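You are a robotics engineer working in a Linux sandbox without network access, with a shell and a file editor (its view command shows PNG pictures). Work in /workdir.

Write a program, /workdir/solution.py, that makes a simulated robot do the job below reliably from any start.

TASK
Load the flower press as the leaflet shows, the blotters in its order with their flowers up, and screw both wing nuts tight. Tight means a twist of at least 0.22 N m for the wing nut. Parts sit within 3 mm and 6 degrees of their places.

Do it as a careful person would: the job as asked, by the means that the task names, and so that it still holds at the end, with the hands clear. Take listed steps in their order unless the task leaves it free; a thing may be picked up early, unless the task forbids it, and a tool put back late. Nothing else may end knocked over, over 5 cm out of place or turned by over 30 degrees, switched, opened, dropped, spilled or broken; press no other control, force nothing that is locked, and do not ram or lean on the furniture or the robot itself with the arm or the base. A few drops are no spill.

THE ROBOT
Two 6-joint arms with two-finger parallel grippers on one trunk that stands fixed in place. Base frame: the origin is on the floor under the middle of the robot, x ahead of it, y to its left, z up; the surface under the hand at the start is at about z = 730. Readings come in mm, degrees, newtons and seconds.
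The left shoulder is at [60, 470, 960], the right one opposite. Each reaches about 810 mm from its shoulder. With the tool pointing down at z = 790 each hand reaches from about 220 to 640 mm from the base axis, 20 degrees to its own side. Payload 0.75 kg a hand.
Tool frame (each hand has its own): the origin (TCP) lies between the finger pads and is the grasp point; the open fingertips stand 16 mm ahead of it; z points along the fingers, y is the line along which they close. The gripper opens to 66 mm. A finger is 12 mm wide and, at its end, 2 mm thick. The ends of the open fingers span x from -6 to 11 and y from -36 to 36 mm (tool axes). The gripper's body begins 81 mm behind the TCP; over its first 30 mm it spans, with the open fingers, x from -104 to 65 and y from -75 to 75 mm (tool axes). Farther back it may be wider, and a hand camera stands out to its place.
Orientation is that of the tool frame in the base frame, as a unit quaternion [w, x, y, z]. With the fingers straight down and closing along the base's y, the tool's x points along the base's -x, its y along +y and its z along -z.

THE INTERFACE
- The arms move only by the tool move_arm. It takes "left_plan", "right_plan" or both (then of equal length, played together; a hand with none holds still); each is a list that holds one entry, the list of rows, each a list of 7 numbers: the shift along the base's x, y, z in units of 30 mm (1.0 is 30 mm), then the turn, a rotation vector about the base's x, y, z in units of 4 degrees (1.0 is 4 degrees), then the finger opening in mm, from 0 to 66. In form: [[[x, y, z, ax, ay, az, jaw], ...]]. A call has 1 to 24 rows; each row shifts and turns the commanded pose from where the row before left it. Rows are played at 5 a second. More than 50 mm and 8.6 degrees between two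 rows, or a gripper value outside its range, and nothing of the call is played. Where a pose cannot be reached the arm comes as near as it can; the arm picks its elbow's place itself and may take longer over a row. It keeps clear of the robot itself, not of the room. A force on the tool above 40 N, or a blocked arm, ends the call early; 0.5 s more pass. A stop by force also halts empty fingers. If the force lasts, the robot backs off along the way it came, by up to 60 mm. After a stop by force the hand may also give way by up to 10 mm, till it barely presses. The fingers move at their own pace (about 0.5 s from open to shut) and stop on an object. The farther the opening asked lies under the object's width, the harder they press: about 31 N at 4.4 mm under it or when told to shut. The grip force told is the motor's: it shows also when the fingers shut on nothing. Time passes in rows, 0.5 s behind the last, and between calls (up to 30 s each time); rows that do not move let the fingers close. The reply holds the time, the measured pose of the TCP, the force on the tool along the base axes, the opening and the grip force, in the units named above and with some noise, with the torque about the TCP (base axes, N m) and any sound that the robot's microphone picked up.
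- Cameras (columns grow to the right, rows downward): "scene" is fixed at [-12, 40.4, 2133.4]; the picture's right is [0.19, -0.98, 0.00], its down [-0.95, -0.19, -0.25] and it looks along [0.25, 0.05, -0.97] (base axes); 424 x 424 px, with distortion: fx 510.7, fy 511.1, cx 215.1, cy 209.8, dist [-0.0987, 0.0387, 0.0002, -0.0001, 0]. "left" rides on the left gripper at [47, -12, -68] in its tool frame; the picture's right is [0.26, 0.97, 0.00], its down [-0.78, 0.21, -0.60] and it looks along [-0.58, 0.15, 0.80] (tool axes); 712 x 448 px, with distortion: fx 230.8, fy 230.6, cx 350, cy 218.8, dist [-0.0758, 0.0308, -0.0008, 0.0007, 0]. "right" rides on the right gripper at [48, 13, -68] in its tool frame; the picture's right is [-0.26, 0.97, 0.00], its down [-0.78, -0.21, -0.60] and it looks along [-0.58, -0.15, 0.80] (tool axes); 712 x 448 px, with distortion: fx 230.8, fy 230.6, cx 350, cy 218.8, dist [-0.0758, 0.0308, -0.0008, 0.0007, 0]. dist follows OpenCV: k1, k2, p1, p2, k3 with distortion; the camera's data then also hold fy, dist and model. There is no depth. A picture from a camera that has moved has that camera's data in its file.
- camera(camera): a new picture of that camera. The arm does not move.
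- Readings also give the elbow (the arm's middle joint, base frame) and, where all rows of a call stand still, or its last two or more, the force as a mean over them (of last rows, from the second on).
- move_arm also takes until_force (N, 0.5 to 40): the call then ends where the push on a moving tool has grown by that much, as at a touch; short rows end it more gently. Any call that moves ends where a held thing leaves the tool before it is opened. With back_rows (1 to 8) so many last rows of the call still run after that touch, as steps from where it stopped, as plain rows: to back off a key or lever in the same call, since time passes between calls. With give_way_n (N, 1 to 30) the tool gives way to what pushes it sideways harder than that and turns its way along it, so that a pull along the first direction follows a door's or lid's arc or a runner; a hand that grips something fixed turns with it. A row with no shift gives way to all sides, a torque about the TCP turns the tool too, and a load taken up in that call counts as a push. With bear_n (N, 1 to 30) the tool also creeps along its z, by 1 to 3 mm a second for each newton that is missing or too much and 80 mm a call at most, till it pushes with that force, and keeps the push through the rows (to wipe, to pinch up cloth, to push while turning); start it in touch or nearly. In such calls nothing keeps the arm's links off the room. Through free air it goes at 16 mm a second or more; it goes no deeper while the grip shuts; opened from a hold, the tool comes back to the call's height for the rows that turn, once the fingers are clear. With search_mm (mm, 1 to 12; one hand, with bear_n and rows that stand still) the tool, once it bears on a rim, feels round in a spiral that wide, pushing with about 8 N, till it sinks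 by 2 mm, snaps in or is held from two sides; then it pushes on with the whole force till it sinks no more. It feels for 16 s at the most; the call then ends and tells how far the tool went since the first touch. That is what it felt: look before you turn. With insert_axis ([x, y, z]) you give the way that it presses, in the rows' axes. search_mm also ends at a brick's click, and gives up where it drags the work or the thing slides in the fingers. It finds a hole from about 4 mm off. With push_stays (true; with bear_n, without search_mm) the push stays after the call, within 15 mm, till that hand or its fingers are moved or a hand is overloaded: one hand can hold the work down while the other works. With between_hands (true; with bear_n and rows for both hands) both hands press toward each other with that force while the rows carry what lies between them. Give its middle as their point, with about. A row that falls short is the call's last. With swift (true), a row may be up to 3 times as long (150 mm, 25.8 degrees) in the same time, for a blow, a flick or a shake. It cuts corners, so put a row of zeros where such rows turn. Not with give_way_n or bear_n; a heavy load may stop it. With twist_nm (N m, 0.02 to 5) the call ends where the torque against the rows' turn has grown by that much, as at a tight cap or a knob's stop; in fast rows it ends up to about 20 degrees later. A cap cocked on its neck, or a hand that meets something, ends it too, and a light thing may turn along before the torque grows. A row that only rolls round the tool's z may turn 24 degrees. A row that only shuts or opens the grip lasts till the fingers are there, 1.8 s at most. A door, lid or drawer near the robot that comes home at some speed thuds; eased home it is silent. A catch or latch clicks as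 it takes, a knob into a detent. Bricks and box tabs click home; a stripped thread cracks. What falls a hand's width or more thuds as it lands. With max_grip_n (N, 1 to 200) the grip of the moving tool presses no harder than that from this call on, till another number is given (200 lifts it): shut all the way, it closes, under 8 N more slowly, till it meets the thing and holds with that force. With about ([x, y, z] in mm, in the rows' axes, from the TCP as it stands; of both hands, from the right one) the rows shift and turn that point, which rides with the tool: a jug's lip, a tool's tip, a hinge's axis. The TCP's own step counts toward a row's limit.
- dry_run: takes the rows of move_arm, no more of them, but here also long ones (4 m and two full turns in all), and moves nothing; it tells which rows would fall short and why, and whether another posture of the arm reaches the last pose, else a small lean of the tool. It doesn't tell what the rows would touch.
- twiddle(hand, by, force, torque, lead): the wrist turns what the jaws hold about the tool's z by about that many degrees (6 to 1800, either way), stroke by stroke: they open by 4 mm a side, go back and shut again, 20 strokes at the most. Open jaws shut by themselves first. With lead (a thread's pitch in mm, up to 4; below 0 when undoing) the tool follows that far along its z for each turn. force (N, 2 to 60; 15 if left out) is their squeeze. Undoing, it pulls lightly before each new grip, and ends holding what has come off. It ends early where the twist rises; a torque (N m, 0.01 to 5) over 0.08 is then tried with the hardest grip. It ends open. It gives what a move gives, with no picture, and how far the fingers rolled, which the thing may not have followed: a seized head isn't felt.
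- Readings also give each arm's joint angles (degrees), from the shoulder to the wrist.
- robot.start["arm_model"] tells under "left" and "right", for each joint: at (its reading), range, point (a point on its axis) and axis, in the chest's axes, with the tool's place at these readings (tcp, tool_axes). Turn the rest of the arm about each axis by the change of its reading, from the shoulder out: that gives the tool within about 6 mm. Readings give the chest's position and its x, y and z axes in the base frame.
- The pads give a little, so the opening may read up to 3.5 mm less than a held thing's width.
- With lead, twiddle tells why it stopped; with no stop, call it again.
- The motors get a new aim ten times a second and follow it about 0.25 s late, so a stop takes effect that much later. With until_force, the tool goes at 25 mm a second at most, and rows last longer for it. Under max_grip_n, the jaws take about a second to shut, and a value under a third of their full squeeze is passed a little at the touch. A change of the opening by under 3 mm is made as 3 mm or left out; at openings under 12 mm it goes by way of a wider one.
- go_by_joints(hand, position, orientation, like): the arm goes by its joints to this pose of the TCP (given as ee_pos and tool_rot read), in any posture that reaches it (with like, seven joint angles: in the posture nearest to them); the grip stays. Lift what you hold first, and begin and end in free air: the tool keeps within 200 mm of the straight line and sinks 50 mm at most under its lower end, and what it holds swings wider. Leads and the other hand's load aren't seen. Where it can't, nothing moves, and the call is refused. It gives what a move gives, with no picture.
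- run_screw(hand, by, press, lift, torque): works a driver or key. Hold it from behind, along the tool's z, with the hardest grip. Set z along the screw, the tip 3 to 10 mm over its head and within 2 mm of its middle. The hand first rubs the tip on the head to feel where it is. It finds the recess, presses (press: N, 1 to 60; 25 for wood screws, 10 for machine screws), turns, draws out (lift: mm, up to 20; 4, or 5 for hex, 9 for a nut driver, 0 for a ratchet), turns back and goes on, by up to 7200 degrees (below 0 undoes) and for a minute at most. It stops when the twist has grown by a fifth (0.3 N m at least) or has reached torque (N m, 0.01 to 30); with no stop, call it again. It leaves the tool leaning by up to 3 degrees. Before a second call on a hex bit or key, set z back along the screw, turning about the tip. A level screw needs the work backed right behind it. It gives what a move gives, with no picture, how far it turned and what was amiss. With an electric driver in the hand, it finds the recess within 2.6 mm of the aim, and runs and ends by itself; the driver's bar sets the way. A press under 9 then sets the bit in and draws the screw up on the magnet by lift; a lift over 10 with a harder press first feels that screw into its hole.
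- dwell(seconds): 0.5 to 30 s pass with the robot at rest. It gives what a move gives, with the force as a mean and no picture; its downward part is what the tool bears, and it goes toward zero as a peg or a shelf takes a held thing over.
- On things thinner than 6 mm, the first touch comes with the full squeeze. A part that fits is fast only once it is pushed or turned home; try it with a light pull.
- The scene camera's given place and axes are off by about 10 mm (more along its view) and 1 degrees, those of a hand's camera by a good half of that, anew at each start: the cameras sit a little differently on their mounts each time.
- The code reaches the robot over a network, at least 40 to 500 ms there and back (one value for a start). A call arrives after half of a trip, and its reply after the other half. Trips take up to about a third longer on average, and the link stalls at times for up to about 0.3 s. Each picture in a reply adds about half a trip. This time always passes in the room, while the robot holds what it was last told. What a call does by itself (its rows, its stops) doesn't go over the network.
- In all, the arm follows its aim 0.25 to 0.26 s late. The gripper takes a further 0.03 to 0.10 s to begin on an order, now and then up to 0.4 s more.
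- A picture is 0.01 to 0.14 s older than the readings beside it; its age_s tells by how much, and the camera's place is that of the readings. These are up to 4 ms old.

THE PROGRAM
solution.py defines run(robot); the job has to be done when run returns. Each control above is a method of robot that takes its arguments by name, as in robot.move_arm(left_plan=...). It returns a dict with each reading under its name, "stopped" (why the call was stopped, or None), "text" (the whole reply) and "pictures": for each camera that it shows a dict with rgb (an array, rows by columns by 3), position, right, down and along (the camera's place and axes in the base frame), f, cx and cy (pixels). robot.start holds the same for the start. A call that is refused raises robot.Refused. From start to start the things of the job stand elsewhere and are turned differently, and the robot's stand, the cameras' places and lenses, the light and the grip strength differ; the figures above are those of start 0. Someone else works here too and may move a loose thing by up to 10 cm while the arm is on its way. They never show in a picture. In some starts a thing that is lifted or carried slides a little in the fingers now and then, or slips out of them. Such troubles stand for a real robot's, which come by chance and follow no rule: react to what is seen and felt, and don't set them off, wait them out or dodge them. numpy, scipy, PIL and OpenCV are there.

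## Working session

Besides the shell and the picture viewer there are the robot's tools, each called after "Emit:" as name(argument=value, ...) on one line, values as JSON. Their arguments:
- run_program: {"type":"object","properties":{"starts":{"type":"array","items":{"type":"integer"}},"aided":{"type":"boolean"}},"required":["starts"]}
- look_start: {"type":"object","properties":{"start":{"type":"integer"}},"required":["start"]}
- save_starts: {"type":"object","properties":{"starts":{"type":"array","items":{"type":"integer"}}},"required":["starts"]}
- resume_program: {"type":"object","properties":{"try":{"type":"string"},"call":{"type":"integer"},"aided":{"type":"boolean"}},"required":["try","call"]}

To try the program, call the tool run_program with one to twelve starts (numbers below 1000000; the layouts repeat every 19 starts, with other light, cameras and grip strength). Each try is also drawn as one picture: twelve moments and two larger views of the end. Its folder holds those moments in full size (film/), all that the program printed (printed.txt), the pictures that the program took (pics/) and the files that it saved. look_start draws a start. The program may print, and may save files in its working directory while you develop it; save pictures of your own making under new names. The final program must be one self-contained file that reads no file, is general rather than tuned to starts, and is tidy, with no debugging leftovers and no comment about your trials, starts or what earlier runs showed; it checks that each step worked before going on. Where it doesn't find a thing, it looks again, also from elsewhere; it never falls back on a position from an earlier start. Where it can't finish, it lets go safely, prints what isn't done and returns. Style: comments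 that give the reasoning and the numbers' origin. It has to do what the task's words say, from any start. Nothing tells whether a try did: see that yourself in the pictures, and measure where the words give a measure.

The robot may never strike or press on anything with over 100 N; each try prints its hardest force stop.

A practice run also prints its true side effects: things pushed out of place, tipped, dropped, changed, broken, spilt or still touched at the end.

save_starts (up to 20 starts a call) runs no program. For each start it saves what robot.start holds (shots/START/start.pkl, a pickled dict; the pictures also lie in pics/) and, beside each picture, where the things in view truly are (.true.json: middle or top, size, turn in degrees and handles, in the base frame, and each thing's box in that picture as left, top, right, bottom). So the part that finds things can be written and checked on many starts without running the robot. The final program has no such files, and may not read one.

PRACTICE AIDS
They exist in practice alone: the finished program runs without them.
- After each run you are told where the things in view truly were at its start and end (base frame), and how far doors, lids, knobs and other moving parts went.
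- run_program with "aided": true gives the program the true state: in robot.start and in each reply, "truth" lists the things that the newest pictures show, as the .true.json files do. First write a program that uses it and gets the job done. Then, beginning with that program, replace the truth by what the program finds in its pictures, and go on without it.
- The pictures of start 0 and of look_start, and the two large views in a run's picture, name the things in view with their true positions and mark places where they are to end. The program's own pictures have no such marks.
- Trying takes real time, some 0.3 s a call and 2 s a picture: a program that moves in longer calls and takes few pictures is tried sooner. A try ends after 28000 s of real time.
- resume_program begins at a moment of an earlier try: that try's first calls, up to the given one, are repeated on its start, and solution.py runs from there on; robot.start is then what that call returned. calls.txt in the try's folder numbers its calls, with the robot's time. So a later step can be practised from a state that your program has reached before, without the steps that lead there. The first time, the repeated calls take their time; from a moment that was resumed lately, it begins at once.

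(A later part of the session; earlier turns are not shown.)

```bash
cd /workdir && cat src/72_nuts.py src/74_press.py src/76_screw.py src/90_run.py
```

```text
# ---------------------------------------------------------------- bringing a wing nut to its bolt
# A nut lies on its side, but has to be turned with the hand upright. So it is first stood up on a bare spot:
# a hand that leans one way as it takes it and the other way as it puts it down turns it by a right angle.

# Where a nut can be taken: a point, the line across it, its width there, and a price for a poorer hold.
NUT_HOLDS = [(np.array([0, 11, 12]), rot(EX * -31) @ EY, 9.5, 0),  # one wing by its edges
             (np.array([0, -11, 12]), rot(EX * 31) @ EY, 9.5, 0),
             (np.array([0, 0, 15]), EY, 35.2, 20),  # both wing tips
             (np.array([5, 0, 4.4]), EZ, 8.7, 10),  # the hub by its ends, clear of the wings
             (np.array([-5, 0, 4.4]), EZ, 8.7, 10),
             (np.array([0, 0, 5]), EX, 14.0, 10)]  # the hub by its sides


def screwing_arm(bench, end, press=None, stretch=MAX_STRETCH - 2):
    """The arm that can work upright over the bolt at this end, or None."""
    T = pose(DOWN, (press or bench.press).bolt(end, BOLT_TOP + 15))
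    arm = min(bench.arms, key=lambda arm: arm.stretch(T))
    return arm if arm.stretch(T) < stretch else None


def nut_grips(nut):
    """Ways to take a nut as it lies, each with its price.

    The pads should lie flat on it. Where room or reach forbid that they may be a little askew: the nut yields.
    """
    for (point, across, width, price), side in product(NUT_HOLDS, (-1, 1)):
        closing = side * nut.T[:3, :3] @ across
        slope = angle_between(closing, -EZ) - 90
        if abs(slope) < 33:
            for lean, tilt, turn in product(range(-48, 49, 4), (0, -7, 7, -14, 14), (0, -12, 12)):
                T = grasp(apply(nut.T, point), rot(EZ * turn) @ np.cross(EZ, closing), 4.5, lean, tilt - slope)
                grip = Grip(inv(nut.T) @ T, width + 10, width)
                lost = grip.on(nut)[2, 3] - T[2, 3]  # of the pads' depth, because the floor is in the way
                if lost < 4.5:
                    yield price + 1.5 * abs(tilt) + 1.5 * abs(turn) + 4 * lost + 0.1 * abs(lean), grip


def upright_grip(arm, nut, obstacles):
    """The grip on a standing nut's wing tips with the tool's axis along the thread, or None."""
    grips = [Grip(grasp(side * PAD_X * EX + 14 * EZ, side * EX, 7), 50, 35.2) for side in (-1, 1)]
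    grips = [grip for grip in grips if has_room(arm, grip.on(nut), grip.opening, obstacles)]
    return min(grips, key=lambda grip: abs(arm.wound(grip.on(nut))), default=None)


class NutMove:
    """Plans to move a nut to a bare spot, on its way to the bolt at one end."""

    GOOD = 40  # the price of a sound plan; one for a nut that lies handy is about 25

    def __init__(self, bench, nut, end):
        self.bench, self.nut, self.end = bench, nut, end
        self.obstacles = bench.obstacles(but=nut)
        self.grips = sorted(nut_grips(nut), key=lambda option: option[0])
        spots = level_grid(MAT_HALF - 30, 35, 0).reshape(-1, 3)
        bare = bench.overview.at(bench.overview.elbow_room, spots) > 28
        bare &= ~covers(bench.press.T, BASE_HALF + 40, spots)
        self.spots = sorted(spots[bare], key=lambda spot: norm(spot - bench.press.bolt(end)))[:25]

    def rests(self, in_hand, stand):
        """(price, pose at the origin) for letting go of the held nut, with the hand clear of the mat.

        Stood up, it may lean by 20 degrees, which keeps the hand higher: it topples only beyond 40.
        """
        axis = unit(np.cross(EZ, in_hand[2, :3]))
        attitudes = [(lean, rot(axis * lean)) for lean in (0, 5, 10, 15, 20)] if stand else [(0, self.nut.T[:3, :3])]
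        rests = [(price, pose(R, -(np.vstack(self.nut.solids) @ R[2]).min() * EZ)) for price, R in attitudes]
        body = apply(inv(in_hand), np.vstack(HAND_BODY))
        return [(price, T) for price, T in rests if apply(T, body)[:, 2].min() > LOW_THINGS + 5][:2]

    def place(self, arm, in_hand, stand):
        """The cheapest (price, pose) to put the held nut down at, or None: standing where the bolt's arm
        can take it upright, or else lying as it does, but where and turned so that it can be stood up."""
        options, checks = [], 0
        for (price, rest), (rank, spot) in product(self.rests(in_hand, stand), enumerate(self.spots)):
            # The wrist is most at ease with the fingers, or else the nut's foot, pointing away from the shoulder.
            way = (rest @ inv(in_hand))[:3, 2] if stand else -rest[:3, 2]
            easy = heading(spot - arm.shoulder) - heading(way)
            options += [(price + 0.1 * abs(turn) + 0.3 * rank, easy + turn, spot, rest) for turn in range(-180, 180, 30)]
        for price, yaw, spot, rest in sorted(options, key=lambda option: option[0]):
            T = pose(rot(EZ * yaw), spot) @ rest
            tool = T @ inv(in_hand)
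            if (arm.stretch(tool) > MAX_STRETCH - 10 or not has_room(arm, tool, 20, self.obstacles)
                    or arm.joints_for(tool)[4] < 25):
                continue
            if stand:
                stood = Nut(pose(rot(EZ * heading(T[:3, 0])), T[:3, 3] * [1, 1, 0]))
                if upright_grip(screwing_arm(self.bench, self.end), stood, self.obstacles):
                    return price, T
            elif NutMove(self.bench, Nut(T), self.end).plan(True, self.GOOD, first=True):
                return price, T
            elif (checks := checks + 1) > 12:
                break
        return None

    def plan(self, stand, limit, first=False):
        """The cheapest (or the first) plan under a price limit, as (arm, grip); None if there is none."""
        best = None
        arms = sorted(self.bench.arms, key=lambda arm: norm(self.nut.place - arm.shoulder))
        for (price, grip), arm in product(self.grips, arms):
            if price >= limit or (first and best):
                break
            T = grip.on(self.nut)
            in_hand = inv(T) @ self.nut.T
            if (arm.stretch(T) < MAX_STRETCH - 2 and any(price + more < limit for more, _ in self.rests(in_hand, stand))
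                    and has_room(arm, T, grip.opening, self.obstacles)):
                found = self.place(arm, in_hand, stand)
                if found and price + found[0] < limit:
                    best, limit = (arm, grip), price + found[0]
        self.dbg = limit #DEV
        return best

    def carry_out(self):
        """Stand the nut up, or else bring it to where that goes well. Returns where it is then."""
        for stand, limit in ((True, self.GOOD + 5), (False, 35), (True, 80), (False, 120)):
            plan = self.plan(stand, limit, first=not stand)
            if plan:
                arm, grip = plan
                note("move nut", "stand" if stand else "lay", arm.hand, "%.0f" % self.dbg, grip.width, "lean %.0f" % angle_between(grip.on(self.nut)[:3, 2], -EZ)) #DEV
                self.bench.pick(arm, self.nut, grip)
                self.nut.T = self.nut.origin
                found = self.place(arm, self.nut.in_hand, stand)  # it never sits in the fingers quite as planned
                if found is None:
                    raise Trouble("the wing nut sits askew in the fingers")
                note("  to", "%.0f" % found[0], found[1][:3, 3], found[1][2, :3], arm.joints_for(found[1] @ inv(self.nut.in_hand))) #DEV
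                self.bench.set_down(arm, found[1])
                return apply(found[1], NUT_MIDDLE)
        raise Trouble("the wing nut is out of reach")


def look_for_nut(bench, place):
    """Look at a place from close by and from two sides. Returns the nut there, or None."""
    arm = min(bench.arms, key=lambda arm: norm(place - arm.shoulder))
    bench.work_with(arm)
    views = []
    for distance, yaw in ((165, 0), (150, -70 * arm.side)):
        T = arm.viewpoint(place, distance, yaw)
        if T is not None and arm.reaches(aloft(T), MAX_STRETCH + 10):
            bench.travel(arm, aloft(T), OPEN)
            views.append(bench.look(arm))
    nut = recognise_nut(views, place)
    note("  nut?", place.round(), nut and (nut.place, nut.T[2, :3], "%.2f" % nut.share)) #DEV
    keep("nut", views, *([nut] if nut else [])) #DEV
    return nut


def fetch_nut(bench):
    """Find a nut and take it upright by its wing tips. Returns the arm, and the end whose bolt it is for."""
    nut = None
    while nut is None:
        if not bench.nut_places:
            raise Trouble("no wing nut is in sight")
        # The farther one goes first: the hand has to lean low over the bolts for it.
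        distances = [min(norm(place - arm.shoulder) for arm in bench.arms) for place in bench.nut_places]
        nut = look_for_nut(bench, bench.nut_places.pop(np.argmax(distances[:2 - len(bench.nuts)])))
    end = min((end for end in ENDS if end not in bench.nuts), key=lambda end: norm(nut.place - bench.press.bolt(end)))
    arm = screwing_arm(bench, end)
    for _ in range(5):
        grip = nut.stands and upright_grip(arm, nut, bench.obstacles(but=nut))
        if grip:
            bench.pick(arm, nut, grip)
            return arm, end
        nut = look_for_nut(bench, NutMove(bench, nut, end).carry_out())
        if nut is None:
            raise Trouble("the wing nut isn't where it was put")
    raise Trouble("the wing nut won't stand")


def start_nut(bench, count):
    """Set a nut on a free bolt, so that there are count of them, and give it a first turn."""
    if len(bench.nuts) >= count:
        return
    bring_within_reach(bench)
    arm, end = fetch_nut(bench)
    nut, press = arm.held, bench.press

    def wound(yaw):
        return arm.wound(pose(rot(EZ * yaw), press.bolt(end)) @ inv(nut.in_hand))

    def seat(height):
        return pose(rot(EZ * yaw), press.bolt(end, height))

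    def turn_on(angle):
        arm.bear(2)
        arm.roll(angle, 16)

    yaw = min(range(0, 360, 5), key=lambda yaw: abs(wound(yaw) - 160))
    try:
        carry_to_bolts(bench, arm, seat)
        # The bolt's first 6 mm are plain: the nut slides down them as it begins to turn.
        bench.thread(arm, seat, (0.45, 0.45, 3, 1, 1, 5), lambda: turn_on(80))
        turn_on(arm.wound() + 160)
        bench.see_held(arm)
        note("  started", nut.place - press.bolt(end)) #DEV
    finally:
        if nut.threaded:
            bench.nuts[end] = nut
    arm.bear(0)
    bench.release(arm)


# ---------------------------------------------------------------- sliding the press
# Where the press stands far off, no arm reaches one of its bolts upright. It is then drawn nearer by its
# top board, whose holes take the bolts along, and slid back in the end.

def sweep_is_bare(bench, goal):
    """Whether the base meets nothing on its way to a pose."""
    press, overview = bench.press, bench.overview
    outline = level_grid(BASE_HALF + 6, 4, 0).reshape(-1, 3)
    points = np.vstack([apply(moved(press.T, share * gap(goal, press.T)), outline) for share in (0.25, 0.5, 0.75, 1)])
    points = points[~covers(press.T, BASE_HALF + 9, points)]
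    return (overview.at(overview.elbow_room, points) > 0).all()


def slide_press(bench, goal):
    board, options = bench.layers[-1], []
    for arm, side, offset, lean in product(bench.arms, (-1, 1), (0, 25), range(0, 41, 4)):
        T = grasp(np.array([0, side * offset, bench.press.top - 3]), side * EY, 5, lean)  # in the press's frame
        options.append((lean + 0.3 * offset + 0.1 * arm.stretch(bench.press.T @ T), arm, T))
    for _, arm, grip in sorted(options, key=lambda option: option[0]):
        if all(has_room(arm, T @ grip, OPEN, Press(T).bolts(bench.nuts)) and arm.stretch(T @ grip) < MAX_STRETCH - 8
               for T in (bench.press.T, goal)):
            break
    else:
        raise Trouble("the press is out of reach")
    note("slide", arm.hand, grip[:3, 3], gap(goal, bench.press.T)) #DEV
    press = bench.press
    bench.work_with(arm)
    bench.travel(arm, aloft(shifted(press.T @ grip, -60 * press.T[:3, 0])), OPEN)
    arm.restate()
    bench.see_press(bench.look(arm))
    bench.travel(arm, shifted(press.T @ grip, 15 * EZ))
    bench.look(arm)
    arm.move(press.T @ grip, speed=12)
    arm.settle(press.T @ grip, (1.5, 3, 1.5, 1.5, 1.5, 1.5))
    arm.grip(0, 31)
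    if abs(arm.opening - 2 * SHEET_HALF[0]) > 5:
        raise Trouble(f"the fingers missed the {board.kind}")
    grip = inv(press.T) @ arm.tool
    for _ in range(2):  # the drag holds the soft arm back by some millimetres, which the second move makes up
        arm.move(goal @ grip, speed=8, free=False)
    arm.bear(0)
    press.T = arm.tool @ inv(grip)
    press.T = pose(rot(EZ * heading(press.T[:3, 0])), press.place * [1, 1, 0])
    arm.grip(OPEN)
    bench.travel(arm, aloft(shifted(arm.tool, -60 * press.T[:3, 0])))
    bench.see_press(bench.look(arm))


def bring_within_reach(bench):
    """Slide the press, if need be and by as little as will do, till both bolts can be worked upright."""
    if all(screwing_arm(bench, end) for end in ENDS):
        return
    steps = product(range(-70, 1, 7), range(-70, 71, 7), range(-28, 29, 4))
    for x, y, turn in sorted(steps, key=lambda step: norm(step[:2]) + 0.9 * abs(step[2])):
        goal = moved(bench.press.T, np.array([x, y, 0, 0, 0, turn], float))
        if all(screwing_arm(bench, end, Press(goal), MAX_STRETCH - 12) for end in ENDS) and sweep_is_bare(bench, goal):
            bench.press_home = bench.press.T if bench.press_home is None else bench.press_home
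            slide_press(bench, goal)
            bench.survey(0)
            if all(screwing_arm(bench, end) for end in ENDS):
                return
            break
    raise Trouble("a bolt is out of reach")


def slide_back(bench):
    if bench.press_home is not None:
        slide_press(bench, bench.press_home)
        if norm(bench.press.place - bench.press_home[:3, 3]) > 15:
            raise Trouble("the press isn't back in its place")


# ---------------------------------------------------------------- screwing a nut down
# The fingers take the hub and lie against the wings, so they can't slip round; the wrist turns half a
# turn, opens and goes back. The thread has a pitch of 1 mm.

# The twist is read from the motors, with about 0.05 N m of friction in it; the job asks for 0.22 N m.
TIGHT = 0.33  # N m, over what a free nut reads
SNUG = 0.12
WRIST_END = -165.0  # of its range of 175 degrees


def see_on_bolt(bench, arm, end):
    """Fit the nut on its bolt, starting from the turn that it should have."""
    nut, view = bench.nuts[end], bench.look(arm)
    bench.see_press(view)
    yaw, height, fits = heading(nut.T[:3, 0]), nut.place[2], []
    for turn in (0, *(sign * step for step in range(10, 91, 10) for sign in (1, -1))):
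        nut.T = pose(rot(EZ * (yaw + turn)), bench.press.bolt(end, height))
        refit([view], nut, (6, 3, 2), spread([1.5, 1.5, 0.7], [0.5, 0.5, 8]))
        fits.append((nut.share, nut.T))
        if nut.share > 0.7:
            break
    share, nut.T = max(fits, key=lambda found: found[0])
    note("  on bolt", nut.place - bench.press.bolt(end, bench.press.top + Washer.THICK), "%.0f %.2f" % (heading(nut.T[:3, 0]), share), len(fits)) #DEV
    if share < 0.4:
        keep("on bolt", [view], nut) #DEV
        raise Trouble("the wing nut isn't on its bolt")


def hub_pose(arm, nut):
    """The tool over the hub, turned 22 degrees on so that its pads already touch the wings; the wrist wound back."""
    grip = grasp(np.array([PAD_X, 0, 4]), EX, 0)
    poses = [pose(rot(EZ * (heading(nut.T[:3, 0]) + turn)), nut.place) @ grip for turn in (68, 248)]
    return min(poses, key=lambda T: abs(arm.wound(T) - 78))


def twist(arm):
    """The twist on the tool, as a mean over a moment's rest."""
    arm.send([[0, 0, 0, 0, 0, 0, arm.jaw]] * 4)
    return float(arm.reply[f"{arm.hand}_ft_torque"][2])


def tighten_in_steps(bench, arm, end, wanted):
    """Turn on by 6 degrees, or 0.07 N m, at a time. Returns the highest twist reached, over that of a free nut.

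    The hand bears down meanwhile: the press on its own would turn along on the mat at 0.15 N m.
    """
    nut, reached = bench.nuts[end], 0.0
    arm.bear(8)
    for step in range(25):
        if reached >= wanted or arm.wound() < WRIST_END or (step > 4 and reached < SNUG / 2):
            break
        arm.roll(6, 2)
        reached = max(reached, twist(arm) - np.median(nut.free_twists))
        note("    step %.0f %.2f" % (arm.wound(), arm.reply[f"{arm.hand}_ft_torque"][2]), arm.reply[f"{arm.hand}_contact_force"]) #DEV
    return reached


def screw_down(bench, end, wanted):
    """Turn the nut at this end till it resists with the wanted twist."""
    arm, nut = screwing_arm(bench, end, stretch=MAX_STRETCH + 8), bench.nuts[end]
    if arm is None:
        raise Trouble("a bolt is out of reach")
    bench.work_with(arm)
    bench.travel(arm, aloft(hub_pose(arm, nut)), 50)
    arm.restate()
    see_on_bolt(bench, arm, end)
    arm.move(shifted(hub_pose(arm, nut), 25 * EZ))
    see_on_bolt(bench, arm, end)
    arm.move(hub_pose(arm, nut), speed=10)
    for _ in range(24):
        see_on_bolt(bench, arm, end)
        arm.settle(hub_pose(arm, nut), (1.2, 1.5, 2, 1.5, 1.5, 6))
        arm.grip(0, 31)
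        if not 9 < arm.opening < 18:
            raise Trouble("the fingers missed the wing nut's hub")
        in_hand, wound = inv(arm.tool) @ nut.T, arm.wound()
        near = nut.place[2] < bench.press.top + Washer.THICK + 1.5
        if not nut.seated:
            arm.bear(8 if near else 2)
            nut.seated = bool(arm.roll(min(180, wound - WRIST_END), 8 if near else 16, twist_nm=SNUG))
            if not nut.seated and not near:
                nut.free_twists.append(twist(arm))
            note("  stroke", "%.0f" % (wound - arm.wound()), nut.seated, arm.reply[f"{arm.hand}_ft_torque"][2], arm.reply[f"{arm.hand}_contact_force"]) #DEV
        reached = tighten_in_steps(bench, arm, end, wanted) if nut.seated else 0
        nut.seated = reached > SNUG / 2
        nut.T = arm.tool @ in_hand
        arm.bear(0)
        arm.grip(50)
        if reached >= wanted:
            see_on_bolt(bench, arm, end)
            bench.travel(arm, aloft(arm.tool))
            return
        arm.roll(arm.wound() - arm.wound(hub_pose(arm, nut)), 22)
    raise Trouble("the wing nut doesn't get tight")


# ---------------------------------------------------------------- the job

def plan_steps(blotters):
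    """The leaflet's steps: (what it gets done, function, its details)."""
    kinds = [kind for blotter in blotters for kind in ("card", blotter)] + ["card", "top board"]
    steps = [(f"laying layer {level + 1}, the {kind}", load_sheet, kind, level) for level, kind in enumerate(kinds)]
    steps += [(f"putting on the {side} washer", load_washer, end) for side, end in zip(HANDS, ENDS)]
    steps += [("looking for the wing nuts", Bench.survey, 0)]
    steps += [(f"setting on wing nut {count}", start_nut, count) for count in (1, 2)]
    # Both are run down before either is tightened, so that the top board stays level.
    steps += [(f"running the {side} nut down", screw_down, end, SNUG) for side, end in zip(HANDS, ENDS)]
    steps += [(f"tightening the {side} nut", screw_down, end, TIGHT) for side, end in zip(HANDS[::-1], ENDS[::-1])]
    return steps + [("sliding the press back", slide_back)]


def run(robot):
    to_do, bench = [("reading the leaflet and all that it shows",)], None
    try:
        bench = Bench(robot)
        to_do = plan_steps(bench.persist(read_order))
        while to_do:
            bench.persist(*to_do[0][1:])
            to_do.pop(0)
    except (Trouble, robot.Refused) as trouble:
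        print(f"Stopped because {trouble}. Not done: {'; '.join(step[0] for step in to_do)}.")
    if bench:
        try:
            bench.free_hands()
            for arm in bench.arms:
                bench.park(arm)
        except (Trouble, robot.Refused) as trouble:
            print(f"The hands may not be clear: {trouble}.")
```

```bash
cd /workdir && cat dev/harness.py dev/lib.py dev/mock.py; cat src/25_mat.py src/30_chain.py src/35_calib.py | head -0
```

```text
# ======== dev harness (not part of the final program)
import pickle as _pk, time as _tm, traceback as _tb, io as _io
np.set_printoptions(suppress=True,linewidth=200,precision=2)
class Proxy:
    def __init__(s,robot,n=0):
        s.r=robot;s.start=robot.start;s.Refused=robot.Refused;s.log=[];s.n=n;s.truth=robot.start.get('truth');s.t=0
    def __getattr__(s,name):
        if name.startswith('__'): raise AttributeError(name)
        f=getattr(s.r,name)
        def call(**k):
            r=f(**k);s.n+=1
            if isinstance(r,dict):
                s.t=r.get('time',s.t)
                if r.get('truth'): s.truth=r['truth']
                s.log.append((name,k,{a:({c:{x:y for x,y in p.items() if x!='rgb'} for c,p in b.items()} if a=='pictures' else b) for a,b in r.items()}))
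                extra=[l for l in r.get('text','').split('\n') if l and not l.startswith(('left_','right_','time:','chest')) and 'joints allow' not in l]
                if extra and name!='camera' and name!='dry_run': print('  [%d %s] %s'%(s.n,name,' | '.join(extra)[:400]))
            else: s.log.append((name,k,r))
            return r
        return call
    def save(s):
        _pk.dump(dict(start={k:v for k,v in s.start.items()},log=s.log),open('log.pkl','wb'))
class _P(_pk.Pickler):
    def persistent_id(s,o):
        if isinstance(o,Proxy): return 'robot'
        if isinstance(o,type) and globals().get(o.__name__) is o: return 'cls:'+o.__name__
        for n in ('RIM','GRID'):
            if o is globals()[n]: return 'cls:'+n
def dump_state(o,fn):
    with open(fn,'wb') as f: _P(f).dump(o)
def load_state(fn,robot):
    class U(_pk.Unpickler):
        def persistent_load(s,p): return robot if p=='robot' else globals()[p[4:]]
    return U(open(fn,'rb')).load()
_OUT=[None,None]
def note(*a):
    if _OUT[0] is None: return print(*a)
    print('%d'%_OUT[1].n,*a,file=_OUT[0],flush=True)
def dev_run(robot,steps,resume=None):
    """steps: list of (name, fn(job)); resume: (state file, index of first step)"""
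    import sys
    robot=Proxy(robot);_OUT[:]=[open('out.txt','w'),robot];so=sys.stdout;sys.stdout=_OUT[0];first=0;msg='done'
    try:
        if resume:
            job=load_state(resume,robot);first=job._next;robot.n=job._n
        else: job=Bench(robot)
        for i,(name,fn) in list(enumerate(steps))[first:]:
            note('=====',name,'t=%.0f'%robot.t);fn(job);job._next=i+1;job._n=robot.n
            ov=job.__dict__.pop('overview',None);dump_state(job,'s%02d_%s.pkl'%(i,name));job.overview=ov
            note('saved after',name)
    except Exception as e:
        _tb.print_exc(file=_OUT[0]);msg='%s: %r'%(name if 'name' in dir() else '',e)
    robot.save();sys.stdout=so;print(msg)
import sys,json,glob,pickle,time,os
for _f in sorted(glob.glob('/workdir/src/*.py')): exec(compile(open(_f).read(),_f,'exec'))
np.set_printoptions(suppress=True,linewidth=200,precision=2)
def loadpic(f):
    p=json.load(open(f.replace('.png','.json')));p['rgb']=cv2.imread(f)[:,:,::-1].copy();return p
def load(f): return View(loadpic(f))
def shot(i): return pickle.load(open(f'/workdir/shots/{i}/start.pkl','rb'))
def truth(i,cam='scene'): return json.load(open(glob.glob(f'/workdir/shots/{i}/pics/*{cam}*.true.json')[0]))['things']
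def draw(view,bodies,scale=2,reach=3):
    im=cv2.resize((255*np.clip(view.rgb[:,:,::-1]/255.,0,1)**.8).astype(np.uint8),None,fx=scale,fy=scale,interpolation=cv2.INTER_CUBIC)
    def dot(u,c): cv2.circle(im,tuple(((u+.5)*scale-.5).round().astype(int).tolist()),1,c,-1)
    for b in bodies:
        E=b.edges(apply(inv(b.T),view.eye))
        if not E: continue
        P=apply(b.T,np.vstack([e[1] for e in E]));P=P[view.shows(P,b)]
        for u in view.project(P): dot(u,(0,0,255))
        (pts,px,n),_=match_edges(view,b,reach)
        if len(pts):
            e=abs(((view.project(apply(b.T,pts))-px)*n).sum(1))
            for u in view.project(apply(b.T,pts))[e<1]: dot(u,(255,255,0))
    return im
def crop(v,P,w=22,N=330,marks=None):
    c=v.T[:3,3];z=unit(P-c);x=unit(np.cross(z,EZ));y=np.cross(z,x)
    g=(np.arange(N)+.5)/N*2*w-w
    W=P+x*g[None,:,None]+y*g[:,None,None]
    im=cv2.remap(np.clip(v.rgb[:,:,::-1],0,255).astype(np.uint8),v.project(W).astype(np.float32),None,cv2.INTER_CUBIC)
    if marks is not None:
        for m in marks:
            d=m-c;d=d/(d@z)*norm(P-c);cv2.circle(im,(int((d@x+w)/2/w*N),int((d@y+w)/2/w*N)),1,(0,0,255),-1)
    return im
def sheet(ims,cols,fn):
    ims=list(ims)
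    while len(ims)%cols: ims.append(np.zeros_like(ims[0]))
    cv2.imwrite(fn,np.vstack([np.hstack(ims[r:r+cols]) for r in range(0,len(ims),cols)]))
exec(open('/workdir/dev/harness.py').read())
class Replay:
    """Plays back a logged try; tolerant of a different number of moves between pictures."""
    class Refused(Exception): pass
    def __init__(s,d,at=0):
        D=pickle.load(open(d+'/log.pkl','rb'));s.start=D['start'];s.log=D['log'];s.i=at;s.last=s.start;s.n=at
        s.files=[f for f in sorted(glob.glob(d+'/pics/*.png')) if not os.path.basename(f).startswith('000_')]
        cams=[i for i,e in enumerate(s.log) if e[0]=='camera'];s.files=dict(zip(cams,s.files[-len(cams):] if cams else []))
    def picture(s,i):
        c=s.log[i][1]['camera'];p=dict(s.log[i][2]['pictures'][c]);p['rgb']=cv2.imread(s.files[i])[:,:,::-1].copy();return p
    def camera(s,camera):
        while s.log[s.i][0]!='camera': s.i+=1
        assert s.log[s.i][1]['camera']==camera,(s.i,camera);s.i+=1;s.n=s.i
        return {'pictures':{camera:s.picture(s.i-1)}}
    def __getattr__(s,name):
        if name.startswith('__'): raise AttributeError(name)
        def call(**k):
            if s.i<len(s.log) and s.log[s.i][0]!='camera': s.last=s.log[s.i][2];s.i+=1;s.n=s.i
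            return s.last
        return call
def looks(d,arms=None,R=None,first=0):
    """yield (call number, arm, view) for each hand picture of a try, calibrating as the program does"""
    R=R or Replay(d)
    if arms is None: arms=load_state(d+'/s00_begin.pkl',R).arms
    arms={a.hand:a for a in arms}
    for i,(name,k,r) in enumerate(R.log):
        if name!='camera':
            if isinstance(r,dict) and 'left_opening' in r:
                for a in arms.values(): a.read(r)
        elif k['camera'] in arms and i>=first:
            a=arms[k['camera']];yield i+1,a,R.picture(i)
def show(v,b,w=26,N=300,at=None,label='',dots=True):
    E=b.edges(apply(inv(b.T),v.eye));P=apply(b.T,np.vstack([e[1] for e in E]))
    im=crop(v,apply(b.T,[0,0,10 if getattr(b,'kind','')=='wing nut' else 0]) if at is None else at,w,N,P if dots else None)
    cv2.putText(im,label,(4,14),0,.5,(255,255,255),1);return im
"""Kinematic mock: tests planners and flow with perfect sight.  python3 dev/mock.py [-v] layouts..."""
exec(open('/workdir/dev/lib.py').read())
import copy,traceback
VERB='-v' in sys.argv;LOG=[]
def note(*a):
    LOG.append(' '.join(map(str,a)))
    if VERB: print(*a)
def keep(*a): pass
NUTFIT=pickle.load(open('/workdir/tmp/nuts.pkl','rb'))
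class W: pass
class Stub:
    locked=True;dbg=(0,0,0)
    def add_screen(s,*a): pass
    def project(s,p): return p
    def sample(s,p): return p
class Mock:
    class Refused(Exception): pass
    def __init__(s,L,seed):
        s.rng=r=np.random.default_rng(seed);s.start=shot(L);tr=truth(L);s.t=0;s.calls=0;s.pics=0;s.bad={}
        m=np.array([t for t in tr if 'craft' in t['name']][0]['centre'],float);m[2]=739;s.base=pose(np.eye(3),-m)
        s.A={}
        for h in HANDS:
            a=s.A[h]=W();a.ch=Chain(s.start,h);a.cmd=pose(DOWN,s.start[h+'_ee_pos']);a.q=a.ch.inverse(a.cmd);a.off=r.normal(0,1,6)*[1,1,1,2.5,1.5,1.5];a.open=66;a.held=None;a.tz=0
        s.press=Press(pose(np.eye(3),[20,0,0]));s.parts=[];s.top=BASE_TOP
        for t in tr:
            p=np.array(t['centre'])-m;k={'corrugated card':'card','press top board':'top board'}.get(t['name'],t['name'])
            if k in THICKNESS: s.parts.append(Sheet(k,pose(np.eye(3),[*p[:2],10])))
            elif k=='washer': s.parts.append(Washer(pose(np.eye(3),[*p[:2],8])))
            elif k=='wing nut':
                R=nut_attitude(t['yaw']-90,90 if t['tilt']<30 else 0,0 if t['tilt']<30 else r.choice([-16,0,16]))
                if at_rim(p):
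                    for key,T in NUTFIT.items():
                        if key[0]%19==L and T is not None and norm((apply(T,NUT_MIDDLE)-p)[:2])<12: R=T[:3,:3]
                n=Nut(pose(R,p-R@NUT_MIDDLE));c=apply(n.T,np.vstack(n.solids));n.T=shifted(n.T,-(c[:,2]-floor_at(c,-2)).min()*EZ);s.parts.append(n)
        if L==10: s.parts.append(Nut(pose(rot(EZ*40),[200-m[0],159-m[1],-9])))
        assert len(s.parts)==12,len(s.parts)
        s.bars=[(np.array([x,y+d]),np.array([16,5])) for x in (-124.5,-41.5,41.5,124.5) for y in (-280,280) for d in (-45,45)]+[(np.array([-105,y]),np.array([5,17])) for y in (-115,115)]
    def tool(s,a): return s.base@a.ch.forward(a.q+a.off)[0]
    def reply(s,stopped=None):
        r={'stopped':stopped,'text':'','time':s.t};s.calls+=1
        for h,a in s.A.items():
            q=np.zeros(7);q[a.ch.used]=a.q;r.update({h+'_joint angles':q,h+'_ee_pos':a.ch.forward(a.q)[0][:3,3],h+'_opening':a.open,h+'_ft_torque':[0,0,a.tz+.05],h+'_contact_force':0})
        return r
    def flag(s,k,v):
        if v<0 and v<s.bad.get(k,(0,))[0]: s.bad[k]=(round(float(v),1),s.calls,LOG[-1][:30] if LOG else '')
    def go(s,a,h):
        aim=a.ch.inverse(a.cmd);s.flag('reach',604-a.ch.stretch(a.cmd));s.flag('joint',min((aim-a.ch.limits[:,0]).min(),(a.ch.limits[:,1]-aim).min()));s.flag('jump',40-abs(aim-a.q).max());s.flag('singular',aim[4]-5)
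        play=Friction(a.ch).usual_play(aim);q=aim-np.clip(aim-a.q,-play,play);a.q=np.r_[a.q[:5],q[5]] if hasattr(a.held,'end') else q;T=s.tool(a);P=s.press
        s.flag('platform',clearance(a.cmd,a.open,[PLATFORM]));s.flag('leaflet',0 if before_leaflet(T,a.open) else -1)
        if T[2,3]<200:
            ob=[apply(P.T,box_corners(BASE_HALF,0,BASE_TOP-1))]+[P.bolt(e,0)+box_corners((2,2),0,70) for e in ENDS]+[apply(P.T,box_corners(SHEET_HALF-2,0,s.top-1))]
            s.flag('press',clearance(T,a.open,ob));s.flag('floor',lowest(T)-floor_at(T[:3,3],5)+12)
        o=s.A['left' if h=='right' else 'right'];s.flag('other',norm(s.tool(o)[:3,3]-T[:3,3])-230)
        p=a.held
        if p is P: P.T=T@a.ih;P.T=pose(rot(EZ*heading(P.T[:3,0])),P.place*[1,1,0]);s.follow()
        elif p is not None and hasattr(p,'end'):
            yaw=heading((T@a.ih)[:3,0]);p.deg+=wrap(heading(p.T[:3,0])-yaw);a.tz=max(0,p.deg-5.3*360)*.012
            p.T=pose(rot(EZ*yaw),P.bolt(p.end,max(59,64.3-p.deg/360)))
        elif p is not None:
            p.T=T@a.ih
            if isinstance(p,Nut):
                for e in ENDS:
                    if norm(p.place-P.bolt(e))<3 and p.place[2]<68.9: p.end=e;p.deg=0
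    def follow(s):
        for p in s.parts:
            if hasattr(p,'end'): p.T=pose(p.T[:3,:3],s.press.bolt(p.end,p.place[2]))
    def jaw(s,a,j):
        T=s.tool(a)
        if j>0:
            p=a.held;a.held=None;a.open=j;a.tz=0
            if p is None or p is s.press or hasattr(p,'end'): return
            if covers(s.press.T,BASE_HALF,p.place):
                s.flag('drop',14-(p.place[2]-s.top));s.parts.remove(p);s.top+=getattr(p,'thick',0)
            else:
                c=apply(p.T,np.vstack(p.solids));s.flag('drop',2-c[:,2].min())
                if isinstance(p,Nut) and p.T[2,2]>.85: p.T=pose(rot(EZ*heading(p.T[:3,0])),p.place*[1,1,0])
        elif a.held is None:
            near=[p for p in s.parts if (abs(apply(inv(p.T),T[:3,3]))<abs(p.extent()).max(0)+16).all()]
            if near: a.held=near[0];a.open=12.4 if hasattr(a.held,'end') else s.width
            elif covers(s.press.T,SHEET_HALF,T[:3,3]): a.held=s.press;a.open=52
            else: a.open=0;return
            a.ih=inv(T)@a.held.T
    def move_arm(s,left_plan=None,right_plan=None,twist_nm=None,**o):
        h='left' if left_plan else 'right';a=s.A[h];rows=(left_plan or right_plan)[0];assert 1<=len(rows)<=24;s.t+=.8;t0=a.tz
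        for r in rows:
            st=np.r_[np.array(r[:3])*30,np.array(r[3:6])*4];s.t+=.2
            roll=norm(st[:3])<1e-9 and norm(np.cross(unit(st[3:]),a.cmd[:3,2]))<1e-3
            assert norm(st[:3])<=50 and norm(st[3:])<=(24 if roll else 8.6) and 0<=r[6]<=66,st
            a.cmd=moved(a.cmd,st);s.go(a,h);s.jaw(a,r[6])
            if twist_nm and a.tz-t0>twist_nm: a.cmd=a.ch.forward(a.q)[0];return s.reply('torque')
        return s.reply()
    def go_by_joints(s,hand,position,orientation,like):
        a=s.A[hand];a.cmd=pose(from_quaternion(orientation),position);s.t+=1.1;return s.reply()
    def dry_run(s,**k): return {'text':''}
def _look(arm,picture=None):
    arm.robot.pics+=1;arm.robot.t+=.5
    if arm.held: arm.held.T=arm.tool@arm.held.in_hand
    return Stub()
Arm.look=_look;Arm.still_snapshot=lambda a:0
def _cal(arm,pictures):
    arm.base=arm.robot.base;arm.calibration.offsets=arm.robot.A[arm.hand].off;arm.calibrated=True;return []
Arm.calibrate=_cal
def fresh(p):
    n=Sheet(p.kind,p.T) if isinstance(p,Sheet) else type(p)(p.T);n.seen=n.expected=50;return n
def _stock(b,views):
    M=b.robot;top=b.press.top if b.press else BASE_TOP;b.press=Press(M.press.T);b.press.top=top
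    b.loose=[fresh(p) for p in M.parts if not isinstance(p,Nut)];b.nut_places=[apply(p.T,NUT_MIDDLE) for p in M.parts if isinstance(p,Nut) and not hasattr(p,'end')]
    o=b.overview=Overview.__new__(Overview);o.points=G=level_grid(o.HALF,1,10);t=covers(M.press.T,BASE_HALF+3,G)
    for c,h in M.bars: t|=(abs(G[...,:2]-c)<h).all(-1)
    for p in b.nut_places: t|=np.linalg.norm(G[...,:2]-p[:2],axis=-1)<17
    o.elbow_room=cv2.distanceTransform(np.uint8(~t&(abs(G[...,:2])<MAT_HALF-7).all(-1)),cv2.DIST_L2,5)
Bench.take_stock=_stock
def refit(views,body,reaches,cov):
    body.seen=0;body.expected=50
    c=[p for p in M.parts+[M.press] if type(p) is type(body) and norm(p.place-body.place)<12]
    if c: body.T=c[0].T;body.seen=50
    elif body.place[2]>50: body.seen=50
Nut.see=lambda s,v:refit(v,s,0,0)
def recognise_nut(views,place):
    assert len(views)==2,len(views)
    return next((fresh(p) for p in M.parts if isinstance(p,Nut) and norm(p.place-place)<30),None)
read_leaflet=lambda v:['white blotter','pink blotter','blue blotter']
def sheet_kind(f): return M.lastkind
sheet_kind.dbg=0
_pick=Bench.pick
def pick(b,arm,part,grip): M.width=grip.width;M.lastkind=part.kind;_pick(b,arm,part,grip)
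Bench.pick=pick
if __name__=='__main__':
  for n in [int(a) for a in sys.argv[1:] if a.isdigit()]:
    M=Mock(n%19,n);LOG.clear();t0=time.time()
    try: run(M)
    except Exception: traceback.print_exc()
    nuts=[(round(p.deg-5.3*360)) for p in M.parts if hasattr(p,'end')]
    print(n,'L%d'%(n%19),'left',len(M.parts),nuts,'sim %.0fs calls %d pics %d cpu %.0fs'%(M.t,M.calls,M.pics,time.time()-t0),M.bad,[l[:75] for l in LOG if l.startswith(('TROUBLE','move nut','slide'))],flush=True)
```

```bash
cd /workdir && cat src/25_mat.py src/30_chain.py src/35_calib.py
```

```text
# ---------------------------------------------------------------- the mat
# Everything from here on is reckoned in the mat's frame: origin in the middle of its top, x across
# it away from the robot, y along it. Its printed grid tells a hand camera's pose to about 0.3 mm,
# where the arm's own readings are off by several millimetres and degrees.

TABLE_Z = 730.0
MAT_HALF = np.array([170.0, 410.0])
MAT_THICK = 9.0
LOW_THINGS = 10.0  # the sheets lie on blocks this high
BAR_TOP = 8.0  # and the washers on bars


class MatRim(Body):
    def edges(self, eye):
        return box_outline("mat", MAT_HALF, -MAT_THICK, 0, eye, 10)


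class MatGrid(Body):
    """Lines every 50 mm; across the mat only every other one, and the last, prints clearly."""

    def edges(self, eye):
        return ([segment("line", [x, -400, 0], [x, 400, 0], EX, 8) for x in range(-150, 151, 50)]
                + [segment("line", [-150, y, 0], [150, y, 0], EY, 8) for y in (-400, *range(-350, 351, 100), 400)])


RIM, GRID = MatRim(np.eye(4)), MatGrid(np.eye(4))


def floor_at(points, margin=0):
    """The height of the mat, taken larger by a margin, or beside it of the table."""
    return np.where((abs(points[..., :2]) < MAT_HALF + margin).all(-1), 0, -MAT_THICK)


def level_grid(half, step, height):
    """Points of a level grid about the origin: rows along x, columns along y."""
    x, y = (np.arange(-h, h + step / 2, step) for h in half)
    return np.stack(np.broadcast_arrays(x[:, None], y[None, :], float(height)), -1)


def find_mat(view):
    """The mat's pose in the base frame from the fixed camera: the greenest rectangle of its size."""
    step, best = 5, (0.0, None)
    for yaw in range(-30, 31, 2):
        frame = pose(rot(EZ * yaw), [450, 0, TABLE_Z + MAT_THICK])
        points = apply(frame, level_grid((500, 800), step, 0))
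        pixels = view.project(points)
        colours = view.sample(pixels)
        # The dark arms may hide a part of it, so they count neither way.
        votes = (is_green(colours) - 0.3 * (is_solid(colours) & ~is_dark(colours))) * view.inside(pixels)
        score = cv2.blur(votes, tuple(int(2 * h / step) for h in MAT_HALF[::-1]), borderType=cv2.BORDER_CONSTANT)
        if score.max() > best[0]:
            best = score.max(), pose(frame[:3, :3], points[np.unravel_index(score.argmax(), score.shape)])
    return best[1]


def aim_at_rim(view, span):
    """Turn a view, by up to span degrees about each axis, to where green ends along the mat's rim."""
    edges = RIM.edges(view.eye)
    points, outward = (np.vstack([edge[k] for edge in edges])[::2] for k in (1, 3))
    probes = np.stack([points - 9 * outward, points + 12 * outward])
    votes = is_green(view.smooth).astype(np.float32) - (is_solid(view.smooth) & ~is_dark(view.smooth))
    votes = cv2.GaussianBlur(votes, (0, 0), 2.5)

    def score(T):
        pixels = view.project(probes, T)
        within, beyond = view.sample(pixels, votes) * view.inside(pixels)
        return (np.maximum(within, 0) * np.maximum(-beyond, 0)).sum()

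    angles = np.arange(-span, span + 0.1, 1.5)
    view.T = max((moved(view.T, np.array([0, 0, 0, a, b, c])) for a in angles for b in angles for c in angles),
                 key=score)


def lock_on_mat(view):
    """Fit a view to the mat. Returns the information that the picture adds, or None if it doesn't fit."""
    prior, prior_weight = view.T, np.linalg.inv(view.cov)
    variances = np.diag(view.cov)
    doubt = np.sqrt(variances[3:].max() + np.degrees(1 / view.eye[2]) ** 2 * variances[:2].max())  # degrees
    if doubt > 0.8:  # too unsure to tell one grid line from the next (they are 6 to 20 degrees apart)
        aim_at_rim(view, min(3 * doubt, 10.5))
        fit([view], [RIM], (14, 10, 6, 4))
    information = fit([view], [GRID, RIM], (7, 4, 2.5))[:6, :6]
    surprise = gap(view.T, prior)
    needed = 15
    if doubt > 0.8:  # a false lock finds only a fifth of the grid that lies bare
        samples = np.vstack([edge[1] for edge in GRID.edges(view.eye)])
        needed = max(needed, 0.4 * is_green(view.sample(view.project(samples[view.shows(samples)]))).sum())
    view.dbg=(GRID.seen,needed,round(surprise @ prior_weight @ surprise),surprise,'%.2f'%doubt) #DEV
    if GRID.seen < needed or surprise @ prior_weight @ surprise > 150:
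        view.T = prior
        return None
    view.cov = np.linalg.inv(information)
    return information - prior_weight


# ---------------------------------------------------------------- one arm's geometry

def turn_between(axis, u, v):
    """The turn about axis that takes u towards v."""
    return float(np.degrees(np.arctan2(axis @ np.cross(u, v), u @ v - (axis @ u) * (axis @ v))))


class Chain:
    """Kinematics from arm_model: base turn, shoulder, elbow and a wrist whose three axes meet."""

    def __init__(self, start, hand):
        model = start["arm_model"][hand]
        self.used = [k for k, axis in enumerate(model["axis"]) if norm(axis) > 0.5]
        chest = pose(nearest_rotation(np.transpose(start["chest axes"])), start["chest position"])
        self.home = np.array(model["at"], float)[self.used]
        self.limits = np.array(model["range"], float)[self.used]
        self.points = apply(chest, np.array(model["point"])[self.used])
        self.axes = unit(np.array(model["axis"])[self.used] @ chest[:3, :3].T)
        self.tool = chest @ pose(nearest_rotation(np.transpose(model["tool_axes"])), model["tcp"])
        self.shoulder, elbow, wrist = self.points[[1, 2, 4]]
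        self.upper, self.fore = elbow - self.shoulder, wrist - elbow
        self.wrist_in_tool = apply(inv(self.tool), wrist)
        self.spin = -np.sign(self.axes[5] @ self.tool[:3, 2])  # the two arms count their last joint oppositely

    def forward(self, q):
        """The tool's pose, and its step for a degree of each joint."""
        T, axes, points = np.eye(4), [], []
        for axis, point, angle in zip(self.axes, self.points, q - self.home):
            axes.append(T[:3, :3] @ axis)
            points.append(apply(T, point))
            R = rot(axis * angle)
            T = T @ pose(R, point - R @ point)
        T = T @ self.tool
        return T, np.vstack([np.radians(np.cross(axes, T[:3, 3] - np.array(points))).T, np.transpose(axes)])

    def stretch(self, T):
        """How far the wrist is from the shoulder."""
        return norm(apply(T, self.wrist_in_tool) - self.shoulder)

    def inverse(self, T):
        """Joint angles for a pose, elbow up and wrist bent down; beyond reach the arm is straight."""
        a, wrist = self.axes, apply(T, self.wrist_in_tool) - self.shoulder
        upper, fore = norm(self.upper), norm(self.fore)
        bend = np.degrees(np.arccos(np.clip((wrist @ wrist - upper ** 2 - fore ** 2) / (2 * upper * fore), -1, 1)))
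        bend_now = turn_between(a[2], self.upper, self.fore)
        d2 = np.sign(bend_now) * bend - bend_now
        d0 = turn_between(a[0], self.upper + self.fore, wrist)
        d1 = turn_between(a[1], self.upper + rot(a[2] * d2) @ self.fore, rot(-a[0] * d0) @ wrist)
        rest = (rot(a[0] * d0) @ rot(a[1] * d1) @ rot(a[2] * d2)).T @ T[:3, :3] @ self.tool[:3, :3].T
        pitch_now = turn_between(a[4], a[3], a[5])
        d4 = np.sign(pitch_now) * angle_between(a[3], rest @ a[5]) - pitch_now
        d3 = turn_between(a[3], rot(a[4] * d4) @ a[5], rest @ a[5])
        d5 = turn_between(a[5], a[4], (rot(a[3] * d3) @ rot(a[4] * d4)).T @ rest @ a[4])
        q = wrap(self.home + [d0, d1, d2, d3, d4, d5])
        if bend > 5:  # the model's figures are rounded, so its axes meet only to 0.1 mm
            reached, jacobian = self.forward(q)
            q = q + np.linalg.solve(jacobian.T @ jacobian + 1e-3 * np.eye(6), jacobian.T @ gap(T, reached))
        return q


# ---------------------------------------------------------------- where a hand truly is

# The fingers as their camera sees them, in the tool's frame (measured in its pictures): the end is
# a 9.7 mm edge, and from there the finger widens and thickens towards the gripper's body.
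TIP_Z = 15.0
TIP_X = (-1.7, 7.9)
TIP_THICK = 1.95


def finger_outline(side, opening, length):
    """A finger's silhouette as four corners: back along the inner face, the end's two, back along the outside."""
    inner = np.array([TIP_X[0], side * opening / 2, TIP_Z])
    outer = np.array([TIP_X[1], side * (opening / 2 + TIP_THICK), TIP_Z])
    return np.array([inner + length * np.array([-0.352, side * 0.099, -1]), inner, outer,
                     outer + length * np.array([0.205, side * 0.446, -1])])


class Fingers(Body):
    """The two fingers; their frame is the tool's."""

    def __init__(self, opening, cov):
        super().__init__(np.eye(4), cov)
        self.opening = opening

    def edges(self, eye):
        edges = []
        for side in (-1, 1):
            near, far = finger_outline(side, self.opening, 3), finger_outline(side, self.opening, 32)
            end = far[1] + np.outer([0.25, 0.75], EX) * (TIP_X[1] - TIP_X[0])
            edges += [segment("finger", near[0], far[0], -side * EY, 1.5),
                      segment("finger", near[3], far[3], [0.5, side * 0.5, 0.3], 1.5),
                      segment("finger", end[0], end[1], -side * EY, 0.8)]
        return edges


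MOUNT_DOUBT = spread(6, 0.6)  # how differently a hand camera sits on its mount
UNMODELLED = spread(0.35, 0.1)  # what a calibration leaves over: bending, and the readings' rounding


def measure_mount(pictures, opening, nominal):
    """The camera's pose in the tool's frame, and its covariance, from where the fingers show."""
    views = [View(picture) for picture in pictures]
    for view in views:
        view.T, view.cov = nominal, FIXED
    to_tool, to_camera = lever(-nominal[:3, 3]), lever(nominal[:3, 3])
    fingers = Fingers(opening, to_tool @ MOUNT_DOUBT @ to_tool.T)
    cov = len(views) * np.linalg.inv(fit(views, [fingers], (30, 20, 14, 10, 6, 4, 3))[-6:, -6:])
    cov = cov + spread(0.3, 0.3)  # the outline above is no more exact than that
    return inv(fingers.T) @ nominal, to_camera @ cov @ to_camera.T


class Calibration:
    """The true pose of a hand as  base @ forward(readings + offsets),  and of its camera as  tool @ mount.

    The 18 unknowns are fitted to all pictures that locked on the mat; the mount also to the fingers.
    """

    def __init__(self, chain, base, mount, mount_cov):
        self.chain = chain
        self.offsets, self.base, self.mount = np.zeros(6), base, mount
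        self.first = base, mount
        self.prior_weight = np.zeros((18, 18))
        self.prior_weight[:6, :6] = np.diag(1 / np.array([2, 2, 2, 4, 3, 3]) ** 2)  # "2 to 6 degrees" in all
        # The fixed camera is off by 10 mm and a degree, which makes some 25 mm on the table.
        self.prior_weight[6:12, 6:12] = np.linalg.inv(spread([30, 30, 6], [0.5, 0.5, 2]))
        self.prior_weight[12:, 12:] = np.linalg.inv(mount_cov)
        self.cov = np.linalg.inv(self.prior_weight)
        self.sightings = []

    def camera(self, q):
        """The camera's pose at these readings, and its step for a step of each unknown."""
        tool, jacobian = self.chain.forward(q + self.offsets)
        tool = self.base @ tool
        T = tool @ self.mount
        return T, np.hstack([lever(T[:3, 3] - tool[:3, 3]) @ both_axes(self.base) @ jacobian,
                             lever(T[:3, 3] - self.base[:3, 3]), both_axes(tool)])

    def add(self, sightings):
        """Take in what pictures gave, (readings, camera pose, information), and fit again."""
        for q, T, information in sightings:
            self.sightings.append((q, T, information @ np.linalg.inv(np.eye(6) + UNMODELLED @ information)))
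        for _ in range(4 if len(self.sightings) < 6 else 1):
            H = self.prior_weight.copy()
            slope = H @ np.r_[self.offsets, gap(self.base, self.first[0]), gap(self.mount, self.first[1])]
            for readings, seen, weight in self.sightings[:10] + self.sightings[10:][-70:]:
                predicted, jacobian = self.camera(readings)
                error = gap(predicted, seen)
                if len(self.sightings) >= 6:  # enough of them to outvote a bad one
                    weight = weight / (1 + error @ weight @ error / 20)
                H += jacobian.T @ weight @ jacobian
                slope += jacobian.T @ weight @ error
            step = -np.linalg.solve(H, slope)
            self.offsets = self.offsets + step[:6]
            self.base, self.mount = moved(self.base, step[6:12]), moved(self.mount, step[12:])
        self.cov = np.linalg.inv(H)
```

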